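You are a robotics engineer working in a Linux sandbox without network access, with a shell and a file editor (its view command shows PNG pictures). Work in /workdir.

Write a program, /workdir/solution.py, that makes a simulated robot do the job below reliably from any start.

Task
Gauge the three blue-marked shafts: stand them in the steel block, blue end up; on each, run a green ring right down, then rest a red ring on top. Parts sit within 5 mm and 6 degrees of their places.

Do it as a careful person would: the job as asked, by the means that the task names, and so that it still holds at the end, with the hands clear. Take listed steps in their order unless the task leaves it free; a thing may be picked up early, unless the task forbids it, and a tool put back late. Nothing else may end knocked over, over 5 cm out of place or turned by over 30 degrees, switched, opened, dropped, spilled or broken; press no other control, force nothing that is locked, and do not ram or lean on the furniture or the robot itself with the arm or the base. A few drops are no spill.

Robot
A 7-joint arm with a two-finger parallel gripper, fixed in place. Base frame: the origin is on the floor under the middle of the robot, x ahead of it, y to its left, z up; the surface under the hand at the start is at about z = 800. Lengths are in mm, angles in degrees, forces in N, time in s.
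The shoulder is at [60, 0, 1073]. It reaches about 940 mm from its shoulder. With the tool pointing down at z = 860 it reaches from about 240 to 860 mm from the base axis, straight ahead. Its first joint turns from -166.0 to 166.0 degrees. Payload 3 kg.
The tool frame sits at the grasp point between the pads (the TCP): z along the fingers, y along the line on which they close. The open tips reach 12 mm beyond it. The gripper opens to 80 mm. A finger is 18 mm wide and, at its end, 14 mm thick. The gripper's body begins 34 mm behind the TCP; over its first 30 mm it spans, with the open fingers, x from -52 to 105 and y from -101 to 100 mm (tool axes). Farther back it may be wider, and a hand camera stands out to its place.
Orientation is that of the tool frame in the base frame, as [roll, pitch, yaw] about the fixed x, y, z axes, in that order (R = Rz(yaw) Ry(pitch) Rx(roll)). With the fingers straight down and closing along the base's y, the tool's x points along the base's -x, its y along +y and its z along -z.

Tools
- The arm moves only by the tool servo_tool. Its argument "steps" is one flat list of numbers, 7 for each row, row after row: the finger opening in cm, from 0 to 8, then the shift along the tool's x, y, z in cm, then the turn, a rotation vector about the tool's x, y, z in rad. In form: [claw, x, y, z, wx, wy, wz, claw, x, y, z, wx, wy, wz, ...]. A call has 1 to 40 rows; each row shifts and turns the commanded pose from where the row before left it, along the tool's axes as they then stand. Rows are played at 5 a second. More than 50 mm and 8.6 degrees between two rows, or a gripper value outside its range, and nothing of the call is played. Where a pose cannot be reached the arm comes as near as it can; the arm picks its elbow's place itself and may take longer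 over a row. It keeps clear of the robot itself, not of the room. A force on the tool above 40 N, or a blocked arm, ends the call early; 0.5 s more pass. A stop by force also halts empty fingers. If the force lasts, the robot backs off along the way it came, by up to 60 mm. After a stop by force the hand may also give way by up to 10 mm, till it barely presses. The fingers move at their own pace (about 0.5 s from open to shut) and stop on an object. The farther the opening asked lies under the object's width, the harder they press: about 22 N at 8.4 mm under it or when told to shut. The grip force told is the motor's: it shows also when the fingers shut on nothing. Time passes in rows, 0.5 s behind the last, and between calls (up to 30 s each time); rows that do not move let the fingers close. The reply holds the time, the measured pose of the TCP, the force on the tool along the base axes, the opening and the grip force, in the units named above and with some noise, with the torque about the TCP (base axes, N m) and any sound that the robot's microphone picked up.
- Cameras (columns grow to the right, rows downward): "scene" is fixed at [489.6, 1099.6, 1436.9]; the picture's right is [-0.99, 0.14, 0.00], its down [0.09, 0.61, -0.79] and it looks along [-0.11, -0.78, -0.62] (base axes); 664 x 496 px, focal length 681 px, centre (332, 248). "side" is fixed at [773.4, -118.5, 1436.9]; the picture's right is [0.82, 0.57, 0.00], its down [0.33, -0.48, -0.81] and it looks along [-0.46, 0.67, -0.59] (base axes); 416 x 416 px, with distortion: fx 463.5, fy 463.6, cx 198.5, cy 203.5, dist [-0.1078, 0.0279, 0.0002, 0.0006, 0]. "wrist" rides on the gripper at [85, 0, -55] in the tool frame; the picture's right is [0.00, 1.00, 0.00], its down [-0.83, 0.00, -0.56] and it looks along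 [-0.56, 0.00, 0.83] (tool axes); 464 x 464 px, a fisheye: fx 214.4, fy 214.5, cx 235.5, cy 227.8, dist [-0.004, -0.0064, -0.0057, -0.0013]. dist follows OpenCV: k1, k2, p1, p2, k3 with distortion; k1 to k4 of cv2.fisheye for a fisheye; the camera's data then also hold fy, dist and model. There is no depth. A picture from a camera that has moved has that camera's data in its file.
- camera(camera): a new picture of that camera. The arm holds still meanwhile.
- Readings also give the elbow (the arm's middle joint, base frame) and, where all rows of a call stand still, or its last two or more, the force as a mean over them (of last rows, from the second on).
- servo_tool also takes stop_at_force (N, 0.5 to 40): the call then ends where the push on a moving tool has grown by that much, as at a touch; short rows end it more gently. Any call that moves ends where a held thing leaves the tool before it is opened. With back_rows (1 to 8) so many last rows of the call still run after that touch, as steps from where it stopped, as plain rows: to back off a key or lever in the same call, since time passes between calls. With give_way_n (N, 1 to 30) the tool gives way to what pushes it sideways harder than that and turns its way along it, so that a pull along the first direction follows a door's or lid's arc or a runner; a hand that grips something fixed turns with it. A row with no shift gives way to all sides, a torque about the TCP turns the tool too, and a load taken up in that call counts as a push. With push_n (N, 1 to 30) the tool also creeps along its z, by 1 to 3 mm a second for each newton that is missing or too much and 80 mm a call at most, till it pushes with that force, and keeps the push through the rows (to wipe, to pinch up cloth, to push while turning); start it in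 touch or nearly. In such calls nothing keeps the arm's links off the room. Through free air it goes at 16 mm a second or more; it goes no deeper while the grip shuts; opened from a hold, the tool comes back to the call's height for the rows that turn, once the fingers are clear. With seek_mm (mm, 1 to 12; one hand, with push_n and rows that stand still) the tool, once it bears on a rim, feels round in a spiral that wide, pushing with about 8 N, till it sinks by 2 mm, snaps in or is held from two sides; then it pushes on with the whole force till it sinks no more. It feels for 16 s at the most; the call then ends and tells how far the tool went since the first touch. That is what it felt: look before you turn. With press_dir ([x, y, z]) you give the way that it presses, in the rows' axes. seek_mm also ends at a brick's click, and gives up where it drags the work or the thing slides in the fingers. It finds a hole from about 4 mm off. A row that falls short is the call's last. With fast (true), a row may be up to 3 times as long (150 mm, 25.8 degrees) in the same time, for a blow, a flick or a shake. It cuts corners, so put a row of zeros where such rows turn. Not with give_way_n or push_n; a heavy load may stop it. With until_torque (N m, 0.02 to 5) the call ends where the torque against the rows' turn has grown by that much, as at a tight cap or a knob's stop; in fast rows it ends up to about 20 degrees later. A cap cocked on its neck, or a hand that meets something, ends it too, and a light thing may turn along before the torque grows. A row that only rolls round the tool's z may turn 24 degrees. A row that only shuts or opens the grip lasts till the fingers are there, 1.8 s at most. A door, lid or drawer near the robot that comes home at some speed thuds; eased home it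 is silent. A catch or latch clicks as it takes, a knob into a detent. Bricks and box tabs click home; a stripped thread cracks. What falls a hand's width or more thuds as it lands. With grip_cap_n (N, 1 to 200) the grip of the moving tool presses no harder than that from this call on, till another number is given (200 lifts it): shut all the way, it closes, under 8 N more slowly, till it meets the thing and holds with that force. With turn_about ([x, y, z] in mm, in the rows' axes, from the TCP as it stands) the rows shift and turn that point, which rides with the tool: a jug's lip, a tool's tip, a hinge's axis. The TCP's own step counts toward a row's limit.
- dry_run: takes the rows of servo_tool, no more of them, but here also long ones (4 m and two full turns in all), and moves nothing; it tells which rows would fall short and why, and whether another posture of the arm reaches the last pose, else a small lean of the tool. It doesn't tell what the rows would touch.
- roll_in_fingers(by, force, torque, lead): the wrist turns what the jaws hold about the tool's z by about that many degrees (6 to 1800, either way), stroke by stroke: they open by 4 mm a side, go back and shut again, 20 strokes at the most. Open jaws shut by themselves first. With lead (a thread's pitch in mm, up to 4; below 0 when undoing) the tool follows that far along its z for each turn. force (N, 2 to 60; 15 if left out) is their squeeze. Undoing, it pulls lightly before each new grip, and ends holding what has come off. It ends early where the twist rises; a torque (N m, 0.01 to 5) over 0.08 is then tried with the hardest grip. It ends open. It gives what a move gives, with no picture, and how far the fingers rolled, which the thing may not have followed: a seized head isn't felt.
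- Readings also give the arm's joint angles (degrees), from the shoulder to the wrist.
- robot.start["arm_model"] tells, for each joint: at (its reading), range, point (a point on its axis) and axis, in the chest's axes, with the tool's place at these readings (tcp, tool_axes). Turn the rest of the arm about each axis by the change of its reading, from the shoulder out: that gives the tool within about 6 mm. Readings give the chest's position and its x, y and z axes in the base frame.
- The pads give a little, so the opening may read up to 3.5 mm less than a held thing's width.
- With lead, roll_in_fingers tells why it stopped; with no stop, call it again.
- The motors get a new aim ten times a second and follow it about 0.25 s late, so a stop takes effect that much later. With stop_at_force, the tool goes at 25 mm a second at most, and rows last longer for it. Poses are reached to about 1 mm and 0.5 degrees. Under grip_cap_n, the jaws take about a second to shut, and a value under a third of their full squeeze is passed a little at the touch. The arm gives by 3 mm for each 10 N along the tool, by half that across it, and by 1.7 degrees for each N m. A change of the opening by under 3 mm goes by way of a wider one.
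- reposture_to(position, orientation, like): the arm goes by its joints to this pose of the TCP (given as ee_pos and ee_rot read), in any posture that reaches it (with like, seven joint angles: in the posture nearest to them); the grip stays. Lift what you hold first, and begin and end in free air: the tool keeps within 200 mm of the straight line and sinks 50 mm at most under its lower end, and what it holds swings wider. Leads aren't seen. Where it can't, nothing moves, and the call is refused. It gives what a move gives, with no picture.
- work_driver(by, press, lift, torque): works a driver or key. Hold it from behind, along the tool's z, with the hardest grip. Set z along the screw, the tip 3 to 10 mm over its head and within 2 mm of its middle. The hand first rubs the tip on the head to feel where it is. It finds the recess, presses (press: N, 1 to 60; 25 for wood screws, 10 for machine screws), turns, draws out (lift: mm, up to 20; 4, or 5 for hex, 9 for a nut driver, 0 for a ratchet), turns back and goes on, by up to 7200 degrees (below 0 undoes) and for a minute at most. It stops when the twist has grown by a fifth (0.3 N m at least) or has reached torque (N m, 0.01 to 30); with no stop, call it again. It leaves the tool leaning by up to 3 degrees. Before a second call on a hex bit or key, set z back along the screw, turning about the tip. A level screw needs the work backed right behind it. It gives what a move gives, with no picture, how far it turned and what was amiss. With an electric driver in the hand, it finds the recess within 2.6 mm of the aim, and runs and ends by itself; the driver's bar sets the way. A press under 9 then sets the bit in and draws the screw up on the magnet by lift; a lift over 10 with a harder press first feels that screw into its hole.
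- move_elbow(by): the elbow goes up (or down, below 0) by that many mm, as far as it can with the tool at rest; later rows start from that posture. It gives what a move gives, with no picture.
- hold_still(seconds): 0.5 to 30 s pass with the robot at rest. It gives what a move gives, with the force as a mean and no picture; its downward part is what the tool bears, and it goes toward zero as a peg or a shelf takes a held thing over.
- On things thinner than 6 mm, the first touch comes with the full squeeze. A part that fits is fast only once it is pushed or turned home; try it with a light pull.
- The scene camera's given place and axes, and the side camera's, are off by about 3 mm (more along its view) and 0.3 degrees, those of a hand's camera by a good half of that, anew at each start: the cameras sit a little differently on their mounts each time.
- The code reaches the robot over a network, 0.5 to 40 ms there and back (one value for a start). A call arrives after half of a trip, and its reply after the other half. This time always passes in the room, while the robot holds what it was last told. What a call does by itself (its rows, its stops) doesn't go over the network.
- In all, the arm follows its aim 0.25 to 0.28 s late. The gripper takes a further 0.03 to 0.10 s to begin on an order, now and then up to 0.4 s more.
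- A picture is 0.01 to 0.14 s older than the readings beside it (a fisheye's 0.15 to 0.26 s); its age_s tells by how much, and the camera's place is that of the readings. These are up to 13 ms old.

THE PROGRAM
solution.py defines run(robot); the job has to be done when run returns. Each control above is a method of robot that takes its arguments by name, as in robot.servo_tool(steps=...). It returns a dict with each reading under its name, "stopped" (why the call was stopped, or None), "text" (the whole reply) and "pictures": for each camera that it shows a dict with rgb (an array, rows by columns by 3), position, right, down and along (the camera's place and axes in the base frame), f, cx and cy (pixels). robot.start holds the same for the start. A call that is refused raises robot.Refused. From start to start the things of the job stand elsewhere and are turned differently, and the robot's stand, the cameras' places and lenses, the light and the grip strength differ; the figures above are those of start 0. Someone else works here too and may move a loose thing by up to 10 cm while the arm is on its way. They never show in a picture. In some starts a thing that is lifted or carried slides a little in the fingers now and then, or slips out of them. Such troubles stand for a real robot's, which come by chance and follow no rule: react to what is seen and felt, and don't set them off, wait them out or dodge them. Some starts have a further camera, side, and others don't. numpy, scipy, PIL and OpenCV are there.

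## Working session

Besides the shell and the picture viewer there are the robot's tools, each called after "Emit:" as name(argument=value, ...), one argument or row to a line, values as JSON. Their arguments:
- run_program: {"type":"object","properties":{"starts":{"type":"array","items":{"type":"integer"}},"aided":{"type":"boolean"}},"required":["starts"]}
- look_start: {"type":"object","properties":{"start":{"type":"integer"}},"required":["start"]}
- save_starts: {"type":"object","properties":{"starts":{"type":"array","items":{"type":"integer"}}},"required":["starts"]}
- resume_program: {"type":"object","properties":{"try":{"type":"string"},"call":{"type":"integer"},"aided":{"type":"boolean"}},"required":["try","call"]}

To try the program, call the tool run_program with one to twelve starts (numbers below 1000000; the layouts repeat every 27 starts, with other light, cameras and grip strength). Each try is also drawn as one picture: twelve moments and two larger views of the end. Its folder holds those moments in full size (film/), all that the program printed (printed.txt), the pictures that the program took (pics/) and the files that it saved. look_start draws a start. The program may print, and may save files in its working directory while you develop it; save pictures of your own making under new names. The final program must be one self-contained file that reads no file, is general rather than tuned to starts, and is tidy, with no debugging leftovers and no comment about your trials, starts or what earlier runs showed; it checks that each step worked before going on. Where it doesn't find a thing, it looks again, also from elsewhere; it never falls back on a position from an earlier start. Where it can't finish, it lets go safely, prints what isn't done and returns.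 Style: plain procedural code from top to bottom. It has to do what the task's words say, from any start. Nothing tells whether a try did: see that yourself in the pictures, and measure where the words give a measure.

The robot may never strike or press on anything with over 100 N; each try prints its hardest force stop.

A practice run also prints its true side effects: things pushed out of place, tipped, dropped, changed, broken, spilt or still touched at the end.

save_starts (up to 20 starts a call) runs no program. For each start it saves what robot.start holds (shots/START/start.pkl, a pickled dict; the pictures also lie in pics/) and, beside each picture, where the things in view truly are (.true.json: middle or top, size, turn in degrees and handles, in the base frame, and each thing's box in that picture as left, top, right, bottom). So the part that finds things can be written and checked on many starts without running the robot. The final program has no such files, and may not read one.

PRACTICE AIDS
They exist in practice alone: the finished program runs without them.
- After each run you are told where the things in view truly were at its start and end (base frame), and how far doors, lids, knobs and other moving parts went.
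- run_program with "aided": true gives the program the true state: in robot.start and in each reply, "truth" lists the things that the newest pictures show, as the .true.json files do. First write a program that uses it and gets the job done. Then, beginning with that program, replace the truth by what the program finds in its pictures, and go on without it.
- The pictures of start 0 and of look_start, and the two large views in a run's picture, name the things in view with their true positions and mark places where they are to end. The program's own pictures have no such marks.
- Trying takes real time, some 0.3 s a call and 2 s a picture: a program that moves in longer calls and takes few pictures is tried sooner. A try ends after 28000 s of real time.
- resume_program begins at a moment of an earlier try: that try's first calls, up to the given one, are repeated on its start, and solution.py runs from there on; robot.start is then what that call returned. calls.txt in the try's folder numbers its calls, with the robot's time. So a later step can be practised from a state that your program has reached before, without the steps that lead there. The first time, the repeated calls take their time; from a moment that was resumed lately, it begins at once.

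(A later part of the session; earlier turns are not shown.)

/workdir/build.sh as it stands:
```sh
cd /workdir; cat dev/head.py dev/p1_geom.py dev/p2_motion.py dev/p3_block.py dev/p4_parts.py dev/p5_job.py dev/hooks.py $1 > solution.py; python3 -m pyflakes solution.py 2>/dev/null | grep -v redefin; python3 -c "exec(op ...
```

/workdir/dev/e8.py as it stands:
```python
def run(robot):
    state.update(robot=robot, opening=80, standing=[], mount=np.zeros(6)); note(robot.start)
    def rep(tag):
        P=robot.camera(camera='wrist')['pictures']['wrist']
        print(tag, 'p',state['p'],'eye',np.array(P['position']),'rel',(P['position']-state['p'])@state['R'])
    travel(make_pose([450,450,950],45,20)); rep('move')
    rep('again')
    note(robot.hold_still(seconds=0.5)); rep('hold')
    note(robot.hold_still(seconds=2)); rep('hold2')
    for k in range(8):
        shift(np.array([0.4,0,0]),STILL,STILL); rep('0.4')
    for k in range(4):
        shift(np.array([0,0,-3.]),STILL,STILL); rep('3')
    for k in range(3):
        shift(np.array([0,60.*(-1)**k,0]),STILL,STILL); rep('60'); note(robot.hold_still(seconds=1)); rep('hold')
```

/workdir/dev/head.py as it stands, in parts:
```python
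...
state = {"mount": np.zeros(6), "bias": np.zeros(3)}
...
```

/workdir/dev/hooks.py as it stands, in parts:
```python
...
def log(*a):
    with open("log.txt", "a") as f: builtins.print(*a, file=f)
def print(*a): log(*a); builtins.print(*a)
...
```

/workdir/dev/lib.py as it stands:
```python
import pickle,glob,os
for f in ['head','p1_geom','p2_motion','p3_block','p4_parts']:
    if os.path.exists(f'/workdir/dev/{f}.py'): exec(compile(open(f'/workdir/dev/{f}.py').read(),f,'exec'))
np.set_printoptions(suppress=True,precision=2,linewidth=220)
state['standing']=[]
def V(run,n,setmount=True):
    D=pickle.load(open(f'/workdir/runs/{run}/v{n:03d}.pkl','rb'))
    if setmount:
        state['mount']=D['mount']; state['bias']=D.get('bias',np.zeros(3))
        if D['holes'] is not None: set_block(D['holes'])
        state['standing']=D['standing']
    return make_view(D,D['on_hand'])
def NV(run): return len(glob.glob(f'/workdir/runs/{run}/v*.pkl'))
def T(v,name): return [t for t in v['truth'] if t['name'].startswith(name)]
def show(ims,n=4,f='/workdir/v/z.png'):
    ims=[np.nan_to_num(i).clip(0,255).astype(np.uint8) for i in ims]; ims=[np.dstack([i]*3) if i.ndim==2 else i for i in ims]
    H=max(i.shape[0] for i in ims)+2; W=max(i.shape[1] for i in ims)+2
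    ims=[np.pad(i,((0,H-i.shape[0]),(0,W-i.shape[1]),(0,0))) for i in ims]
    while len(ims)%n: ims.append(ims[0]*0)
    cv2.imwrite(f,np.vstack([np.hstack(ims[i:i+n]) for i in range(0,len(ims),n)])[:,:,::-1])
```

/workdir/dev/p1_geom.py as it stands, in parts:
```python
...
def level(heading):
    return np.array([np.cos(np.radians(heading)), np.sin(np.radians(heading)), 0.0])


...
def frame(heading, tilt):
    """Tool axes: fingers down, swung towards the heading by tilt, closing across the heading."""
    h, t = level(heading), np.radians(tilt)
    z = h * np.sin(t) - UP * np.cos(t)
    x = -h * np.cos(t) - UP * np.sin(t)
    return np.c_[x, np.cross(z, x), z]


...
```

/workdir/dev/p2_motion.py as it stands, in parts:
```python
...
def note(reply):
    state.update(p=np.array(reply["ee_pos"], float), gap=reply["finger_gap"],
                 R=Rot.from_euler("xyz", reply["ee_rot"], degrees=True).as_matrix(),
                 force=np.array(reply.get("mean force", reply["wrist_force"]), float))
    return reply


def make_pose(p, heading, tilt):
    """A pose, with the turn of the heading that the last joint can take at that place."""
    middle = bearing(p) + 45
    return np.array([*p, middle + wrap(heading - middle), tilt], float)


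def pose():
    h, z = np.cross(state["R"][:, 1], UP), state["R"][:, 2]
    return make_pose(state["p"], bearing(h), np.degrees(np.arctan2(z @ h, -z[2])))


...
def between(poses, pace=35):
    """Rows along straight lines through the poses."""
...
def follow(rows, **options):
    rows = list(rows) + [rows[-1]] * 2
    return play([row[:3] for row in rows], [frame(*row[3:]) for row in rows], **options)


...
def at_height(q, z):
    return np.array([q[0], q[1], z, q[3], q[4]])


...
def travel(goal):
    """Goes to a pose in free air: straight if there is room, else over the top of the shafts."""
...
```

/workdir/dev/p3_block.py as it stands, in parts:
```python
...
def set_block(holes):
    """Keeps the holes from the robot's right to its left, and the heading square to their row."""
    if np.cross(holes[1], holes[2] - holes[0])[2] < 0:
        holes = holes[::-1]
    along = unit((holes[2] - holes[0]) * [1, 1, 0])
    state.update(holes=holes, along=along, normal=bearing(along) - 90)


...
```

View /workdir/v/z.png

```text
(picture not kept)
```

```bash
cd /workdir; for r in 34 44 59; do echo == $r; grep -v "^  t\|^\[pic" runs/017_start$r/log.txt | grep "feel\|let go\|ring at\|depth" | cut -c1-60 | tr -s ' ' | tr '\n' ';' | sed 's/feel \[0. *-*0. 0.\]/F0/g' | cut -c1-1800; echo; done; grep -h "truly in hand red" runs/017_start*/log.txt runs/016*/log.txt| awk '/105[01]\.\]/' | sed 's/.*\] \(\[.*\]\) \(.*\) \(.*\) \(\[.*\]\)/\3 \4/' | sort | uniq -c
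```

```text
== 34
 F0 [ 1.26 -0.29 -0.67]; F0 [-0.32 -0.07 -4.27]; depth [ -0.12 0.72 -30.37]; F0 [ 0.15 -0.26 -4.4 ]; depth [ -0.33 0.23 -30.2 ]; F0 [-0.16 -0. -4.3 ]; depth [ -0.08 0.71 -30.7 ]; F0 [-1.27 0.22 -6.6 ]; ring at [ -0.59 -0.57 -12.2 ]; F0 [ 0.01 0.23 -3.7 ]; let go at [ -0.19 1.03 150.4 ]; F0 [ 1.51 0.35 -3.1 ]; ring at [ 2.01 0.65 -11.9 ]; F0 [-1.19 -0.55 0. ]; feel [0.3 0.1 0. ] [ 0.71 -0.15 0.2 ]; feel [-0.2 0.7 0. ] [0.01 1.25 0.2 ]; feel [-0.1 -0.5 0. ] [-0.41 -0.87 -0.5 ]; feel [-0.7 0.6 0. ] [-0.99 0.35 -3.9 ]; let go at [ -0.77 1.17 102.29]; F0 [ 0. 0.45 -3.3 ]; ring at [ -0.29 -0.57 -24.8 ]; let go at [ -0.31 0.21 175.62]; F0 [ 0.48 -0.43 -4.2 ]; ring at [ 0.79 0.09 -12.2 ];

== 44
 F0 [-0.36 0.04 -3.44]; depth [ 0.16 0.27 -31.04]; F0 [ 0.59 0.1 -4.15]; depth [ 1.14 0.33 -30.65]; F0 [-0.54 0.1 -4.44]; depth [ -0.02 -0.69 -29.04]; feel [ 0. -0. 0.] [ 0.64 0.31 -4.78]; ring at [ 0.71 0. -12.19]; F0 [0.14 0.61 0.22]; feel [-0.1 -0.6 0. ] [-0.86 -0.99 -4.58]; let go at [ 0.4 0.67 125.96]; feel [ 0. -0. 0.] [-0.84 -0.3 -4. ]; ring at [ -1.04 0.1 -24.1 ]; let go at [ 0.61 0.14 76.89]; feel [ 0. -0. 0.] [-0.07 -0.1 -4.39]; ring at [ 0.62 -0.13 -23.79]; let go at [ 0.33 -0.76 87.66]; feel [ 0. -0. 0.] [ 0.25 -0.82 -4.5 ]; ring at [ -0.16 -0.55 -11.6 ]; feel [ 0. -0. 0.] [-0.42 0.08 -5.82]; ring at [ -0.22 -0.12 -12.52];

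== 59
 F0 [-0.26 -0.63 -5.28]; depth [ -0.61 -0.5 -30.79]; F0 [-0.64 0.58 -0.78]; feel [ 0.1 -0.1 0. ] [ 0.48 0.16 -4.08]; depth [ 0.53 -0.19 -30.57]; F0 [-0.91 -0.18 -0.91]; feel [0.1 0. 0. ] [ 0.49 0.1 -5.11]; depth [ 0.89 0.72 -30.81]; F0 [-0.5 -0.03 -4.8 ]; ring at [ 0.6 -0.53 -24.5 ]; let go at [ 0.21 1.03 40.86]; F0 [-1.79 -0.94 -4.4 ]; ring at [ -0.34 -0.33 -12.61]; F0 [-1.32 -0.31 -3.8 ]; let go at [ 1.94 0.59 28.49]; F0 [ 0.01 -0.58 -4.4 ]; ring at [ 0.31 -0.28 -23.9 ]; let go at [ 0.95 0.79 27.18]; F0 [ 0.63 0.68 -4.9 ]; ring at [ -0.57 0.68 -12.2 ]; F0 [ 0.81 0.38 -4.69]; ring at [ 0.91 0.18 -12.49]; F0 [ 0.23 -0.37 -6.21]; ring at [ -0.67 -0.17 -12.31];

      3 0 [1045.0, 1056.0]
      5 0 [1046.0, 1056.0]
      2 1 [1045.0, 1056.0]
      4 4 [1044.0, 1057.0]
```

```bash
cd /workdir; for r in 017_start34 017_start44 016_start2; do echo == $r; grep -B2 -A4 "let go" runs/$r/log.txt | grep -v "^\[pic\|set_fingers\|^--" | cut -c1-250 | sed 's/follow<place_ring<<genexpr>//; s/the force on the tool changed by as much a/FORCE/; s/      truly in hand//'; done
```

```text
== 017_start34
  t212 c116  [ 516.3  391.9 1044.3   63.6   50.1] F [-0.19 -0.03 -0.46] gap 31.4 [84, 2, -41, 129, 90, 16, -102]  
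  t215 c117  [515.9 392.6 994.1  63.5  50. ] F [-0.1   0.13 -0.58] gap 31.4 [82, 9, -40, 128, 105, 20, -115]  
   let go at [ -0.19   1.03 150.4 ]
 green ring gauge [ 0.7 -0.3  8.7] [519. 398. 988.] -18.0 3 [982.0, 994.0]
  t219 c120  [ 496.5  351.5 1038.8   63.6   50. ] F [-0.41 -0.11  0.05] gap 42.4 [82, -5, -39, 137, 91, 13, -107]  
  t286 c153  [ 473.3  432.1 1044.8   45.3   50.1] F [-0.13 -0.21 -0.47] gap 31.1 [95, 5, -54, 142, -20, -16, 20]  
  t291 c154  [473.8 433.3 945.6  44.8  50.1] F [-0.05 -0.12 -0.33] gap 31.1 [82, 24, -42, 140, -21, -32, 29]  
   let go at [ -0.77   1.17 102.29]
 blue-marked shaft [  5.6 -57.6  13.1] [519. 397. 933.] -144.0 90 [808.0, 1058.0]
 blue-marked shaft [ 5.2 -0.3 13.5] [479. 438. 933.] -74.0 89 [808.0, 1058.0]
 blue-marked shaft [ 5.2 54.8 13.3] [440. 477. 933.] 94.0 90 [808.0, 1058.0]
  t346 c180  [ 434.6  473.  1045.    26.3   50.2] F [-0.19 -0.04 -0.03] gap 30.7 [1, 2, 48, 129, -89, 19, 103]  
  t348 c181  [ 433.3  473.7 1020.1   26.2   50. ] F [-0.03 -0.01 -0.73] gap 30.7 [2, 6, 48, 129, -95, 22, 108]  
   let go at [ -0.31   0.21 175.62]
 green ring gauge [ 2.   0.5 10.2] [ 439.  477. 1012.] 101.0 2 [1006.0, 1018.0]
  t351 c184  [ 392.4  454.9 1065.    26.2   50. ] F [-0.2  -0.27  0.13] gap 42.1 [3, -10, 47, 137, -76, 13, 97]  
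== 017_start44
  t221 c122  [ 690.  -139.8 1044.2   18.8   50. ] F [ 0.25 -0.11 -0.76] gap 31.5 [51, 21, -71, 121, 93, 41, -101]  
  t225 c123  [ 691.3 -137.4  969.9   18.3   50.1] F [ 0.19 -0.09 -0.58] gap 31.0 [43, 30, -62, 121, 106, 43, -111]  
   let go at [  0.4    0.67 125.96]
 blue-marked shaft [23.7  0.3 29.1] [ 698. -135.  933.] -78.0 90 [808.0, 1058.0]
 green ring gauge [0.7 0.2 9.9] [ 698. -135.  963.] 37.0 2 [958.0, 969.0]
  t274 c149  [ 690.1  -79.7 1043.9   -0.5   49.7] F [ 0.12  0.15 -0.43] gap 31.8 [28, 10, -29, 121, 98, 3, -94]  
  t281 c150  [691.9 -79.7 920.2   0.1  50.1] F [-0.06  0.02 -0.76] gap 31.8 [31, 26, -36, 117, 135, 15, -125]  
   let go at [ 0.61  0.14 76.89]
 blue-marked shaft [-13.8 -56.3  -3.7] [ 698. -136.  933.] -139.0 90 [808.0, 1058.0]
 blue-marked shaft [-13.7  -0.3  -3.5] [698. -80. 933.] -69.0 90 [808.0, 1058.0]
 blue-marked shaft [-13.7  55.7  -3.4] [698. -24. 933.] 59.0 90 [808.0, 1058.0]
  t339 c179  [ 688.4  -20.1 1047.7  -18.4   49.9] F [ 0.13 -0.33 -0.59] gap 31.6 [20, 7, -28, 124, -88, 5, 98]  
  t344 c180  [688.7 -21.3 933.6 -19.   50.2] F [ 0.24  0.12 -0.7 ] gap 31.5 [-49, 25, 47, 123, -122, 26, 118]  
   let go at [ 0.33 -0.76 87.66]
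 blue-marked shaft [-17.3 -52.5  21.9] [698. -80. 933.] -41.0 90 [808.0, 1058.0]
 blue-marked shaft [-4.5 -0.2  6.4] [696. -24. 933.] -6.0 91 [808.0, 1058.0]
 green ring gauge [ 0.1 -0.2 10.2] [696. -24. 927.] -158.0 2 [921.0, 933.0]
== 016_start2
  t225 c123  [ 550.1  497.  1046.3   63.7   49.8] F [ 0.25  0.02 -0.17] gap 30.9 [43, 16, 6, 112, 76, 10, -86]  
  t233 c124  [550.1 497.2 872.9  63.7  50.2] F [ 0.25 -0.28 -0.74] gap 30.9 [45, 35, 2, 103, 121, 13, -134]  
   let go at [-0.5   0.81 27.85]
 green ring gauge [ 1.8 -0.5 11.7] [554. 504. 864.] -131.0 2 [859.0, 870.0]
  t237 c127  [530.6 456.1 917.7  63.6  50. ] F [-0.17  0.06 -0.05] gap 42.0 [43, 24, 3, 114, 119, 13, -132]  
  t297 c156  [ 509.5  540.2 1044.1   44.7   50.2] F [-0.04 -0.46  0.01] gap 31.0 [70, 19, -23, 121, -15, -9, 23]  
  t305 c157  [509.4 536.9 870.3  45.   49.9] F [-0.79  1.02 -0.65] gap 31.0 [69, 42, -22, 118, -9, -27, 24]  
   let go at [-0.58 -1.59 27.08]
 green ring gauge [ 2.2 -0.4 11.8] [515. 542. 861.] -180.0 2 [855.0, 867.0]
  t308 c160  [478.  505.6 914.   45.   49.9] F [ 0.23 -0.13  0.04] gap 41.8 [73, 31, -25, 129, -7, -28, 21]  
  t366 c187  [ 466.9  579.2 1046.4   26.1   50. ] F [ 0.19  0.11 -0.63] gap 31.5 [113, 33, -62, 117, -5, 3, 46]  
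  t372 c188  [467.6 578.1 913.4  26.2  50. ] F [-0.04  0.34 -0.81] gap 31.5 [105, 48, -52, 116, 0, -8, 51]  
   let go at [ 0.1  -0.89 68.27]
 blue-marked shaft [-19.5  -0.2  -7.2] [474. 581. 933.] 69.0 91 [808.0, 1058.0]
 green ring gauge [ 1.2 -0.2 10.1] [474. 581. 906.] -42.0 2 [900.0, 911.0]
```

```bash
cd /workdir; cat > dev/slips.py <<'E'
import re,sys,glob,numpy as np
for d in sorted(sum([glob.glob('/workdir/runs/'+a) for a in sys.argv[1:]],[])):
    out=[];last=None;who=None
    for l in open(d+'/log.txt'):
        if l.startswith('[pic'): who=l.split()[3].strip(']'); n=l.split()[1]
        if 'lower_onto' in l: last=None
        m=re.match(r'\s+truly in hand (.*?) \[(.*?)\] \[(.*?)\] (\S+) (\S+)',l)
        if m:
            p=np.array(m[2].split(),float)
            if abs(p[1])<8:
                if last is not None and last[0]==m[1] and np.linalg.norm(p-last[1])>2.0: out.append('pic %s %s %s %s->%s tilt %s'%(n,who,m[1][:5],last[1],p,m[5]))
                if last is None or last[0]==m[1]: last=(m[1],p)
    print(d.split('/')[-1],*out,sep='\n   ')
E
python3 dev/slips.py '01[67]*'; grep -rh "fall short" runs/013*/printed.txt | head -3 | cut -c1-600; grep -n "dry_run" -A6 dev/e8.py | head -30
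```

```text
016_start2
   pic 39 place_ring green [-0.1 -0.3 10.2]->[ 1.8 -0.5 11.7] tilt 2
   pic 46 place_ring green [-0.4 -0.1  7.9]->[-0.5  0.2 10.9] tilt 0
   pic 47 place_ring green [-0.5  0.2 10.9]->[ 2.2 -0.4 11.8] tilt 2
017_start34
   pic 47 place_ring green [-0.8 -0.6  8.8]->[ 0.9  0.4 10.8] tilt 2
   pic 55 place_ring green [0.2 0.5 9.1]->[ 2.   0.5 10.2] tilt 2
017_start44
017_start51
017_start59
   pic 39 place_ring green [ 1.  -0.2  8.6]->[ 3.1  0.3 10.4] tilt 2
   pic 55 place_ring green [-0.7  0.  10.5]->[ 1.5  0.5 11. ] tilt 1
```

```bash
cd /workdir; cat dev/e8.py | head -40; cut -c1-700 runs/013*/printed.txt | head -8; sed -n '/pic 44/,/pic 47/p' runs/016_start2/log.txt | cut -c1-200
```

```text
def run(robot):
    state.update(robot=robot, opening=80, standing=[], mount=np.zeros(6)); note(robot.start)
    def rep(tag):
        P=robot.camera(camera='wrist')['pictures']['wrist']
        print(tag, 'p',state['p'],'eye',np.array(P['position']),'rel',(P['position']-state['p'])@state['R'])
    travel(make_pose([450,450,950],45,20)); rep('move')
    rep('again')
    note(robot.hold_still(seconds=0.5)); rep('hold')
    note(robot.hold_still(seconds=2)); rep('hold2')
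    for k in range(8):
        shift(np.array([0.4,0,0]),STILL,STILL); rep('0.4')
    for k in range(4):
        shift(np.array([0,0,-3.]),STILL,STILL); rep('3')
    for k in range(3):
        shift(np.array([0,60.*(-1)**k,0]),STILL,STILL); rep('60'); note(robot.hold_still(seconds=1)); rep('hold')
move p [450.8 450.1 946.6] eye [380.5 379.2 968. ] rel [ 86.41  -0.5  -54.41]
again p [450.8 450.1 946.6] eye [380.5 379.2 968. ] rel [ 86.41  -0.5  -54.41]
hold p [450.6 450.2 946.6] eye [380.3 379.3 968. ] rel [ 86.41  -0.5  -54.41]
hold2 p [450.6 450.2 946.6] eye [380.3 379.3 968. ] rel [ 86.41  -0.5  -54.41]
0.4 p [450.8 450.5 947. ] eye [380.5 379.6 968.5] rel [ 86.37  -0.5  -54.5 ]
0.4 p [450.6 451.5 948. ] eye [380.8 380.6 969.5] rel [ 86.04  -0.86 -54.38]
0.4 p [451.7 451.2 948.9] eye [381.8 380.3 970.5] rel [ 86.07  -0.79 -54.5 ]
0.4 p [451.7 451.2 948.8] eye [381.8 380.3 970.5] rel [ 86.04  -0.79 -54.59]
[pic 44 wrist pick_ring]
      truly in hand green ring gauge [-0.1  0.3  8.2] [298. 593. 805.] -133.0 0 [800.0, 810.0]
  t274 c146 follow<pick_ring<place_ring<<genexpr> [296.9 593.6 927.9  93.3  -0.1] F [ 0.15 -0.41  0.01] gap 30.5 [60, 25, 8, 106, -4, 49, -21]  
[pic 45 wrist pick_ring]
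      truly in hand green ring gauge [-0.4 -0.1  7.9] [297. 594. 920.] -133.0 0 [915.0, 925.0]
  t278 c148 follow<travel<place_ring<<genexpr> [ 514.7  543.5 1093.9   45.1    0.1] F [ 0.22 -0.17 -0.31] gap 30.4 [52, 29, -2, 73, 1, 76, 4]  
[pic 46 wrist place_ring]
      truly in hand green ring gauge [-0.5  0.2 10.9] [ 515.  544. 1083.] 179.0 0 [1078.0, 1088.0]
  t282 c150 shift<feel_in<place_ring<<genexpr> [ 512.9  542.3 1067.3   45.1    0.1] F [-0.3  0.2 -1. ] gap 30.4 [52, 29, -2, 77, 1, 72, 4]  
   feel [0. 0. 0.] [-1.43 -0.63 -3.9 ]
  t283 c151 shift<place_ring<<genexpr> [ 513.5  542.1 1061.7   45.1    0.1] F [ 0.1 -0.2 -0.7] gap 30.4 [51, 29, -2, 78, 1, 72, 4] stopped in row 7: the force on the tool changed by as much a 
   ring at [-0.83 -0.83 -9.5 ]
  t286 c152 shift<feel_in<place_ring<<genexpr> [ 514.6  542.  1061.7   45.1    0.1] F [ 0.1  0.2 -0.3] gap 30.4 [51, 29, -2, 78, 1, 72, 4] stopped in row 9: the force on the tool changed by as much a 
   feel [0. 0. 0.] [ 0.27 -0.93  0.  ]
  t288 c153 shift<feel_in<place_ring<<genexpr> [ 514.2  542.2 1058.1   45.1    0.2] F [ 1.3 -0.6 -0.4] gap 30.4 [51, 29, -2, 78, 1, 71, 4]  
   feel [-0.1  0.4  0. ] [-0.13 -0.7  -3.6 ]
  t290 c154 shift<place_ring<<genexpr> [ 514.3  544.4 1046.9   45.1    0.2] F [-0.2  0.9 -0.6] gap 30.4 [51, 30, -2, 79, 0, 70, 4]  
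   ring at [ -0.01   1.48 -24.3 ]
  t292 c155 shift<set_fingers<place_ring<<genexpr> [ 514.2  544.5 1046.6   45.1    0.2] F [-0.28 -0.07 -0.5 ] gap 31.0 [51, 30, -2, 79, 0, 70, 4]  
  t297 c156 follow<place_ring<<genexpr> [ 509.5  540.2 1044.1   44.7   50.2] F [-0.04 -0.46  0.01] gap 31.0 [70, 19, -23, 121, -15, -9, 23]  
  t305 c157 follow<place_ring<<genexpr> [509.4 536.9 870.3  45.   49.9] F [-0.79  1.02 -0.65] gap 31.0 [69, 42, -22, 118, -9, -27, 24]  
   let go at [-0.58 -1.59 27.08]
[pic 47 wrist place_ring]
```

```bash
cd /workdir; grep "^\[pic" runs/016_start2/log.txt | tr '\n' ' ' | sed 's/ wrist//g;s/\[pic //g' | cut -c400-1800; cat > /tmp/a.py <<'E'
exec(open('/workdir/dev/lib.py').read())
r='016_start2'
show([V(r,n)['img'] for n in (45,46,48,54,72,NV(r)-1)],3)
E
python3 /tmp/a.py
```

```text
 measure_shaft] 26 measure_shaft] 27 pick_shaft] 28 pick_shaft] 29 stand_shaft] 30 stand_shaft] 31 stand_shaft] 32 stand_shaft] 33 lookouts] 34 measure_ring] 35 measure_ring] 36 pick_ring] 37 pick_ring] 38 place_ring] 39 place_ring] 40 place_ring] 41 lookouts] 42 measure_ring] 43 measure_ring] 44 pick_ring] 45 pick_ring] 46 place_ring] 47 place_ring] 48 place_ring] 49 lookouts] 50 measure_ring] 51 measure_ring] 52 pick_ring] 53 pick_ring] 54 place_ring] 55 place_ring] 56 place_ring] 57 lookouts] 58 measure_ring] 59 measure_ring] 60 pick_ring] 61 pick_ring] 62 place_ring] 63 place_ring] 64 place_ring] 65 lookouts] 66 measure_ring] 67 measure_ring] 68 measure_ring] 69 pick_ring] 70 pick_ring] 71 place_ring] 72 place_ring] 73 place_ring] 74 lookouts] 75 measure_ring] 76 measure_ring] 77 measure_ring] 78 measure_ring] 79 pick_ring] 80 pick_ring] 81 place_ring] 82 place_ring] 83 place_ring] 84 run] 
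```

View /workdir/v/z.png

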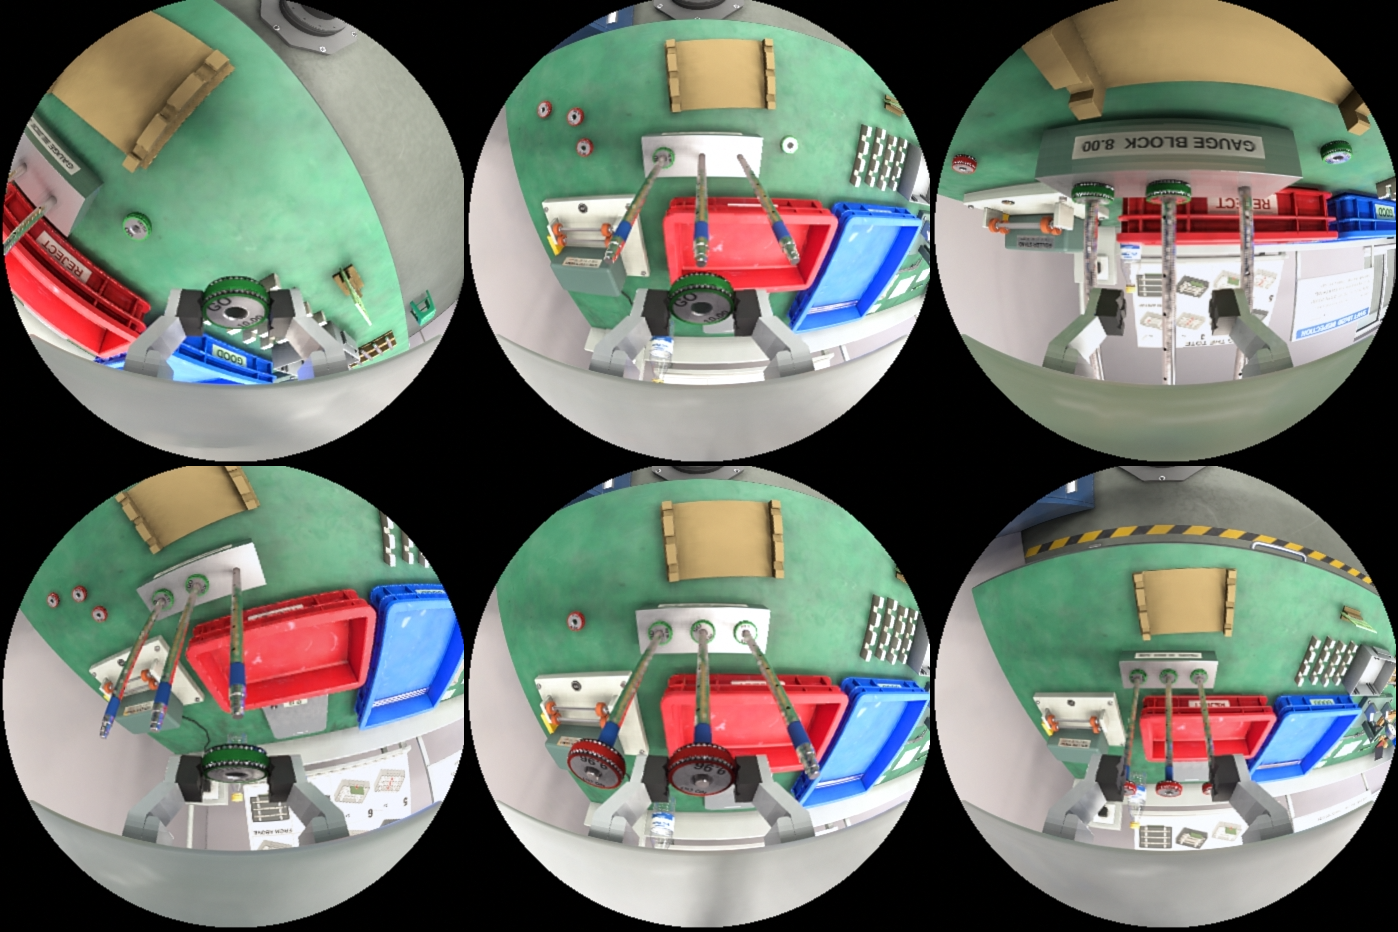

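```bash
cd /workdir; cat > /tmp/a.py <<'E'
exec(open('/workdir/dev/lib.py').read())
ims=[]
for r in ['016_start2','017_start34','017_start44','017_start59']:
    k=0
    for n in range(NV(r)):
        v=V(r,n)
        if v['who'] in('pick_shaft','stand_shaft') and v['gap']<12:
            k+=1
            if k%5 and k<15: ims.append(cv2.resize(v['img'][35:135,220:252],None,fx=3,fy=2.4,interpolation=cv2.INTER_CUBIC))
show(ims,12)
E
python3 /tmp/a.py
```

```text
(no output)
```

View /workdir/v/z.png

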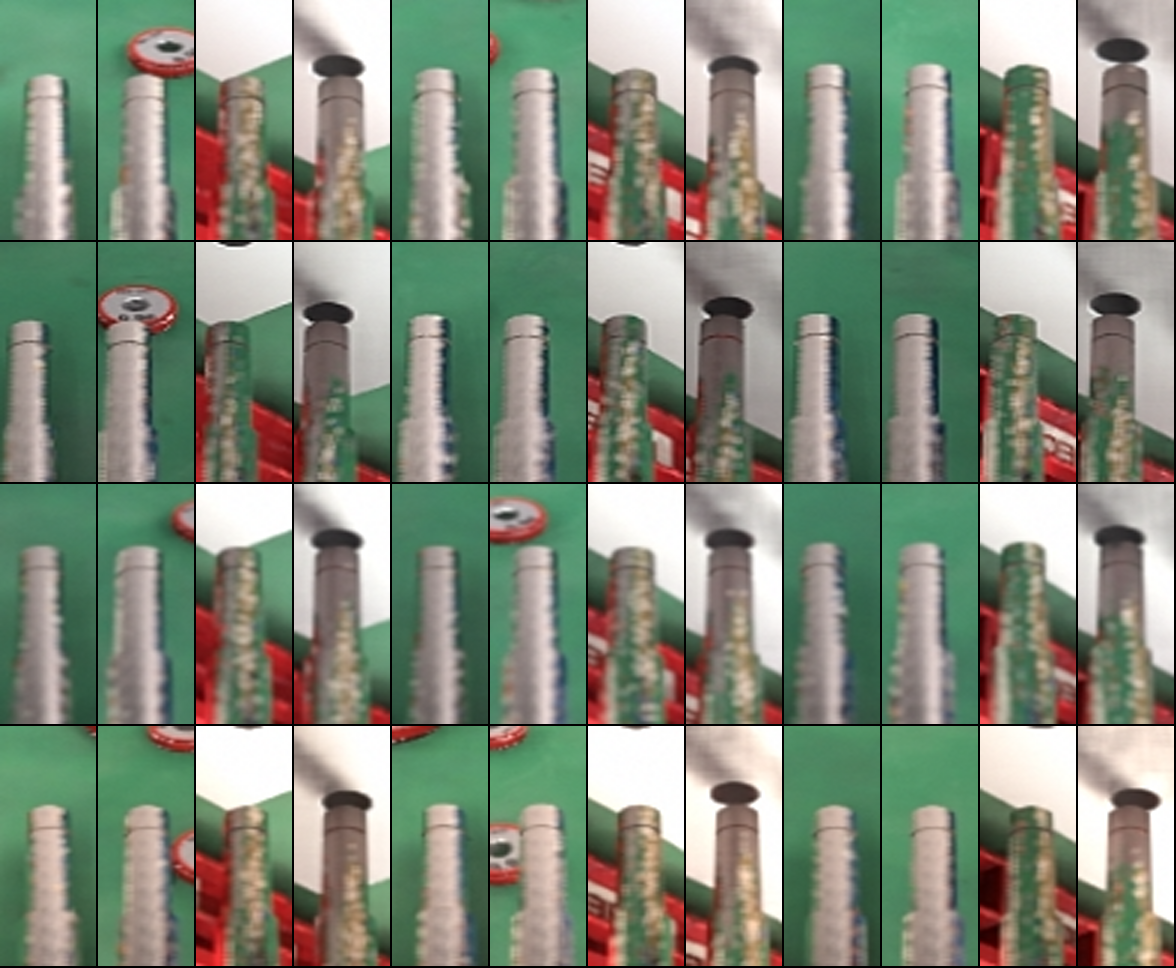

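```bash
cd /workdir; cat > dev/e9.py <<'E'
def rows_of(poses):
    p,R=state['p'],state['R']; rows=[]
    for q in poses:
        Q=frame(*q[3:]); rows.append([state["opening"] / 10, *(R.T @ (q[:3] - p) / 10), *Rot.from_matrix(R.T @ Q).as_rotvec()]); p,R=q[:3],Q
    return np.ravel(rows).tolist()
def run(robot):
    state.update({"robot": robot, "opening": 30, "standing": [], "views": [], "low things": []}); note(robot.start)
    b=[t for t in robot.camera(camera='scene')['truth']+robot.start['truth'] if t['name']=='gauge block'][0]
    c=np.array([*b['centre'][:2],838.]); set_block(c+np.outer([-1,0,1],level(b['yaw']))*56)
    first=True
    for i,hole in enumerate(state['holes']):
        travel(make_pose([*hole[:2],1045],state['normal'],15))
        r=note(robot.move_elbow(by=300))
        if first: print(r['text'][:900])
        out=[]
        for off in ([0,10,20,35,50,65],[-10,0,10],[0,-10,-20,-35,-50])[i]:
            h=state['normal']+off
            top=make_pose([*hole[:2],1045],h,50)
            poses=list(np.linspace(pose(),top,9)[1:])+[at_height(top,z) for z in range(1035,869,-10)]
            r=robot.dry_run(steps=rows_of(poses))
            k=[k for k in r if 'short' in k]
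            if first and k: print({k:str(v)[:300] for k,v in r.items()}); first=False
            out.append((off,str(r[k[0]])[:70] if k else 'ok'))
        print(i,out)
E
sh build.sh dev/e9.py
```

```text
(no output)
```

Emit:
run_program(
  starts=[34,44],
  aided=true,
)

```text
start 34: the program ran to its end; ended at 9 s after 21 calls; force stops 0; side effects: none; picture: runs/018_start34/film.png
truly, at the start (base frame, mm): blue-marked shaft middle [404.0, 246.0, 821.0], turned -45.0 degrees; blue-marked shaft middle [434.0, 273.0, 821.0], turned -45.0 degrees; blue-marked shaft middle [464.0, 299.0, 821.0], turned -45.0 degrees; green ring gauge middle [352.0, 429.0, 805.0], turned 116.0 degrees; green ring gauge middle [301.0, 498.0, 805.0], turned -39.0 degrees; green ring gauge middle [221.0, 521.0, 805.0], turned 9.0 degrees; red ring gauge middle [627.0, 133.0, 805.0], turned -133.0 degrees; red ring gauge middle [574.0, 320.0, 805.0], turned 33.0 degrees; red ring gauge middle [616.0, 362.0, 805.0], turned -20.0 degrees; long shaft rest middle [434.0, 273.0, 811.0], turned -45.0 degrees; gauge block middle [479.0, 437.0, 819.0], turned -45.0 degrees
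truly, at the end (base frame, mm): blue-marked shaft middle [404.0, 246.0, 821.0], turned -45.0 degrees; blue-marked shaft middle [434.0, 273.0, 821.0], turned -45.0 degrees; blue-marked shaft middle [464.0, 299.0, 821.0], turned -45.0 degrees; green ring gauge middle [352.0, 429.0, 805.0], turned 116.0 degrees; green ring gauge middle [301.0, 498.0, 805.0], turned -39.0 degrees; green ring gauge middle [221.0, 521.0, 805.0], turned 9.0 degrees; red ring gauge middle [627.0, 133.0, 805.0], turned -133.0 degrees; red ring gauge middle [574.0, 320.0, 805.0], turned 33.0 degrees; red ring gauge middle [616.0, 362.0, 805.0], turned -20.0 degrees; gauge block middle [479.0, 437.0, 819.0], turned -45.0 degrees; reject crate middle [537.0, 622.0, 837.0], turned -45.0 degrees; long shaft rest middle [434.0, 273.0, 811.0], turned -45.0 degrees; notched comb middle [249.0, 635.0, 811.0], turned -45.0 degrees; idle roller middle [729.0, 362.0, 850.0], turned to 0.0 degrees (shut 0.0, open 360.0); notched comb middle [215.0, 662.0, 811.0], turned -45.0 degrees; power key of the roller stand middle [709.0, 341.0, 821.0], slid to -0.0 (shut 0.0, open 2.0)
truly, parts that move: idle roller turns from 0 (shut) to 360 (open) degrees: 0 at the start, 0 to 0 on the way, 0 at the end; power key of the roller stand slides from 0 (shut) to 2 (open) mm: -0 at the start, -0 to -0 on the way, -0 at the end; driven roller turns from 0 (shut) to 360 (open) degrees: 0 at the start, 0 to 0 on the way, 0 at the end
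time_s: 3.6
ee_pos: [519.6, 398.1, 1045.6]
ee_rot: [-180.0, 15.0, -135.1]
wrist_force: [0.0, 0.2, -0.5]
torque: [-0.02, 0.0, 0.01]
finger_gap: 30.0
finger_force: 0.0
joint angles: [39.2, 5.0, 1.6, 120.7, 1.5, 39.3, -5.2]
elbow: [146.0, 70.7, 1379.8]
out of reach, approached as far as the arm can: row 1
chest position: [0.2, -0.0, 1072.8]
chest axes: [[1.0, 0.0, 0.0], [0.0, 1.0, 0.0], [0.0, 0.0, 1.0]]
0 [(0, 'ok'), (10, 'ok'), (20, 'ok'), (35, 'ok'), (50, 'ok'), (65, 'ok')]
time_s: 6.0
ee_pos: [476.6, 436.4, 1044.3]
ee_rot: [-180.0, 15.0, -135.1]
wrist_force: [0.7, 1.4, -0.2]
torque: [-0.01, -0.03, 0.0]
finger_gap: 30.0
finger_force: 0.0
joint angles: [42.3, 4.4, 4.1, 121.9, -1.1, 38.8, 2.3]
elbow: [135.4, 75.6, 1381.8]
out of reach, approached as far as the arm can: row 1
chest position: [0.2, -0.0, 1072.8]
chest axes: [[1.0, 0.0, 0.0], [0.0, 1.0, 0.0], [0.0, 0.0, 1.0]]
1 [(-10, 'ok'), (0, 'ok'), (10, 'ok')]
time_s: 8.4
ee_pos: [439.5, 475.8, 1044.0]
ee_rot: [-180.0, 15.0, -134.7]
wrist_force: [-0.1, 0.3, -0.7]
torque: [0.01, -0.05, -0.01]
finger_gap: 30.0
finger_force: 0.0
joint angles: [45.2, 5.3, 6.6, 120.7, -3.5, 39.2, 8.8]
elbow: [130.5, 85.0, 1377.8]
out of reach, approached as far as the arm can: row 1
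chest position: [0.2, -0.0, 1072.8]
chest axes: [[1.0, 0.0, 0.0], [0.0, 1.0, 0.0], [0.0, 0.0, 1.0]]
2 [(0, 'ok'), (-10, 'ok'), (-20, 'ok'), (-35, 'ok'), (-50, 'ok')]

start 44: the program crashed; ended at 0 s after 1 calls; force stops 0; side effects: none; picture: runs/018_start44/film.png
truly, at the start (base frame, mm): blue-marked shaft middle [518.0, -58.0, 821.0], turned -86.0 degrees; blue-marked shaft middle [558.0, -57.0, 821.0], turned -86.0 degrees; blue-marked shaft middle [598.0, -56.0, 821.0], turned -86.0 degrees; green ring gauge middle [692.0, 93.0, 805.0], turned 177.0 degrees; green ring gauge middle [616.0, 129.0, 805.0], turned 132.0 degrees; green ring gauge middle [676.0, 182.0, 805.0], turned 72.0 degrees; red ring gauge middle [714.0, -229.0, 805.0], turned 167.0 degrees; red ring gauge middle [657.0, -270.0, 805.0], turned 12.0 degrees; red ring gauge middle [589.0, -310.0, 805.0], turned -136.0 degrees
truly, at the end (base frame, mm): blue-marked shaft middle [518.0, -58.0, 821.0], turned -86.0 degrees; blue-marked shaft middle [558.0, -57.0, 821.0], turned -86.0 degrees; blue-marked shaft middle [598.0, -56.0, 821.0], turned -86.0 degrees; green ring gauge middle [692.0, 93.0, 805.0], turned 177.0 degrees; green ring gauge middle [616.0, 129.0, 805.0], turned 132.0 degrees; green ring gauge middle [676.0, 182.0, 805.0], turned 72.0 degrees; red ring gauge middle [714.0, -229.0, 805.0], turned 167.0 degrees; red ring gauge middle [657.0, -270.0, 805.0], turned 12.0 degrees; red ring gauge middle [589.0, -310.0, 805.0], turned -136.0 degrees
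Traceback (most recent call last):
  File "solution.py", line 829, in run
    b=[t for t in robot.camera(camera='scene')['truth']+robot.start['truth'] if t['name']=='gauge block'][0]
      ~~~~~~~~~~~~~~~~~~~~~~~~~~~~~~~~~~~~~~~~~~~~~~~~~~~~~~~~~~~~~~~~~~~~~~~~~~~~~~~~~~~~~~~~~~~~~~~~~~~^^^
IndexError: list index out of range
```

```bash
cd /workdir; python3 - <<'E'
s=open('dev/e9.py').read()
s=s.replace("        if first: print(r['text'][:900])\n","")
s=s.replace("""            k=[k for k in r if 'short' in k]
            if first and k: print({k:str(v)[:300] for k,v in r.items()}); first=False
            out.append((off,str(r[k[0]])[:70] if k else 'ok'))
        print(i,out)""","""            print(i,off,{k:str(v)[:260] for k,v in r.items() if k not in ('text','pictures','truth')} if off==0 else r['text'][:100].replace(chr(10),' | '))
        if i==1:
            print('REAL', follow(poses[:0]+list(np.linspace(pose(),make_pose([*hole[:2],1045],state['normal'],50),9)[1:])+[make_pose([*hole[:2],z],state['normal'],50) for z in range(1035,869,-10)]),pose())
            follow(between([pose(),at_height(pose(),1045),make_pose([*hole[:2],1045],state['normal'],15)]))
""")
open('dev/e9.py','w').write(s)
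E
sh build.sh dev/e9.py
```

```text
(no output)
```

Emit:
run_program(
  starts=[34],
  aided=true,
)

```text
start 34: the program ran to its end; ended at 21 s after 23 calls; force stops 0; side effects: none; picture: runs/019_start34/film.png
truly, at the start (base frame, mm): blue-marked shaft middle [404.0, 246.0, 821.0], turned -45.0 degrees; blue-marked shaft middle [434.0, 273.0, 821.0], turned -45.0 degrees; blue-marked shaft middle [464.0, 299.0, 821.0], turned -45.0 degrees; green ring gauge middle [352.0, 429.0, 805.0], turned 116.0 degrees; green ring gauge middle [301.0, 498.0, 805.0], turned -39.0 degrees; green ring gauge middle [221.0, 521.0, 805.0], turned 9.0 degrees; red ring gauge middle [627.0, 133.0, 805.0], turned -133.0 degrees; red ring gauge middle [574.0, 320.0, 805.0], turned 33.0 degrees; red ring gauge middle [616.0, 362.0, 805.0], turned -20.0 degrees; long shaft rest middle [434.0, 273.0, 811.0], turned -45.0 degrees; gauge block middle [479.0, 437.0, 819.0], turned -45.0 degrees
truly, at the end (base frame, mm): blue-marked shaft middle [404.0, 246.0, 821.0], turned -45.0 degrees; blue-marked shaft middle [434.0, 273.0, 821.0], turned -45.0 degrees; blue-marked shaft middle [464.0, 299.0, 821.0], turned -45.0 degrees; green ring gauge middle [352.0, 429.0, 805.0], turned 116.0 degrees; green ring gauge middle [301.0, 498.0, 805.0], turned -39.0 degrees; green ring gauge middle [221.0, 521.0, 805.0], turned 9.0 degrees; red ring gauge middle [627.0, 133.0, 805.0], turned -133.0 degrees; red ring gauge middle [574.0, 320.0, 805.0], turned 33.0 degrees; red ring gauge middle [616.0, 362.0, 805.0], turned -20.0 degrees; gauge block middle [479.0, 437.0, 819.0], turned -45.0 degrees; reject crate middle [537.0, 622.0, 837.0], turned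 -45.0 degrees; long shaft rest middle [434.0, 273.0, 811.0], turned -45.0 degrees; notched comb middle [249.0, 635.0, 811.0], turned -45.0 degrees; idle roller middle [729.0, 362.0, 850.0], turned to 0.0 degrees (shut 0.0, open 360.0); notched comb middle [215.0, 662.0, 811.0], turned -45.0 degrees; power key of the roller stand middle [709.0, 341.0, 821.0], slid to -0.0 (shut 0.0, open 2.0)
truly, parts that move: idle roller turns from 0 (shut) to 360 (open) degrees: 0 at the start, 0 to 0 on the way, 0 at the end; power key of the roller stand slides from 0 (shut) to 2 (open) mm: -0 at the start, -0 to -0 on the way, -0 at the end; driven roller turns from 0 (shut) to 360 (open) degrees: 0 at the start, 0 to 0 on the way, 0 at the end
0 0 {'stopped': 'None', 'every row is in reach': ''}
0 10 every row is in reach
0 20 every row is in reach
0 35 every row is in reach
0 50 every row is in reach
0 65 every row is in reach
1 -10 every row is in reach
1 0 {'stopped': 'None', 'every row is in reach': ''}
1 10 every row is in reach
REAL True [480.7  435.5  873.9   45.26  49.9 ]
2 0 {'stopped': 'None', 'every row is in reach': ''}
2 -10 every row is in reach
2 -20 every row is in reach
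2 -35 every row is in reach
2 -50 every row is in reach
```

```bash
cd /workdir; cut -c1-200 runs/019_start34/log.txt | grep "^  t"; ls runs/019_start34/film
```

```text
  t0 c0 _run_code<_run_module_as_main [ 414.1  252.9 1153.3    0.     0. ] F [ 0.   0.4 -0.4] gap 79.9 [35, -22, 0, 129, 0, 72, 35]  
  t3 c1 follow<travel [ 519.2  398.2 1045.7   45.    15. ] F [0.46 0.35 0.05] gap 30.0 [39, 5, 1, 120, 1, 39, -5]  
  t4 c2 _run_code<_run_module_as_main [ 519.1  398.1 1045.7   44.9   15. ] F [-0.6  0.1  0.2] gap 30.0 [39, 5, 1, 120, 1, 39, -5]  [('out of reach, approached as far as the arm can', 'row 1')]
  t5 c3 follow<travel [ 477.3  436.  1044.4   44.9   14.9] F [-0.47 -0.02  0.  ] gap 30.0 [42, 4, 4, 121, 0, 38, 2]  
  t6 c4 _run_code<_run_module_as_main [ 477.2  436.  1044.4   44.9   15. ] F [ 0.2  0.5 -0.1] gap 30.0 [42, 4, 4, 121, 0, 38, 2]  [('out of reach, approached as far as the arm can', 'row 1')]
  t15 c5 follow<_run_code [480.7 435.5 873.9  45.3  49.9] F [ 0.07 -0.39 -0.4 ] gap 30.0 [113, 49, -62, 124, 144, 26, -105]  
  t18 c6 follow<_run_code [ 479.3  436.9 1045.6   44.7   15.2] F [-0.02  0.01  0.12] gap 30.0 [123, 30, -84, 118, 42, 48, -26]  
  t19 c7 follow<travel [ 438.1  474.5 1043.7   45.2   14.8] F [-0.39  0.54  0.07] gap 30.0 [128, 32, -84, 118, 41, 49, -20]  
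  t21 c8 _run_code<_run_module_as_main [ 438.1  474.6 1044.1   45.2   14.9] F [-0.5 -0.3  0.2] gap 30.0 [86, 6, -35, 120, 2, 39, 4]  [('out of reach, approached as far as the arm can', 'row 1')]
00_0s.png
01_0s.png
02_0s.png
03_0s.png
04_5s.png
05_5s.png
06_15s.png
07_15s.png
08_21s.png
09_21s.png
10_21s.png
11_21s.png
```

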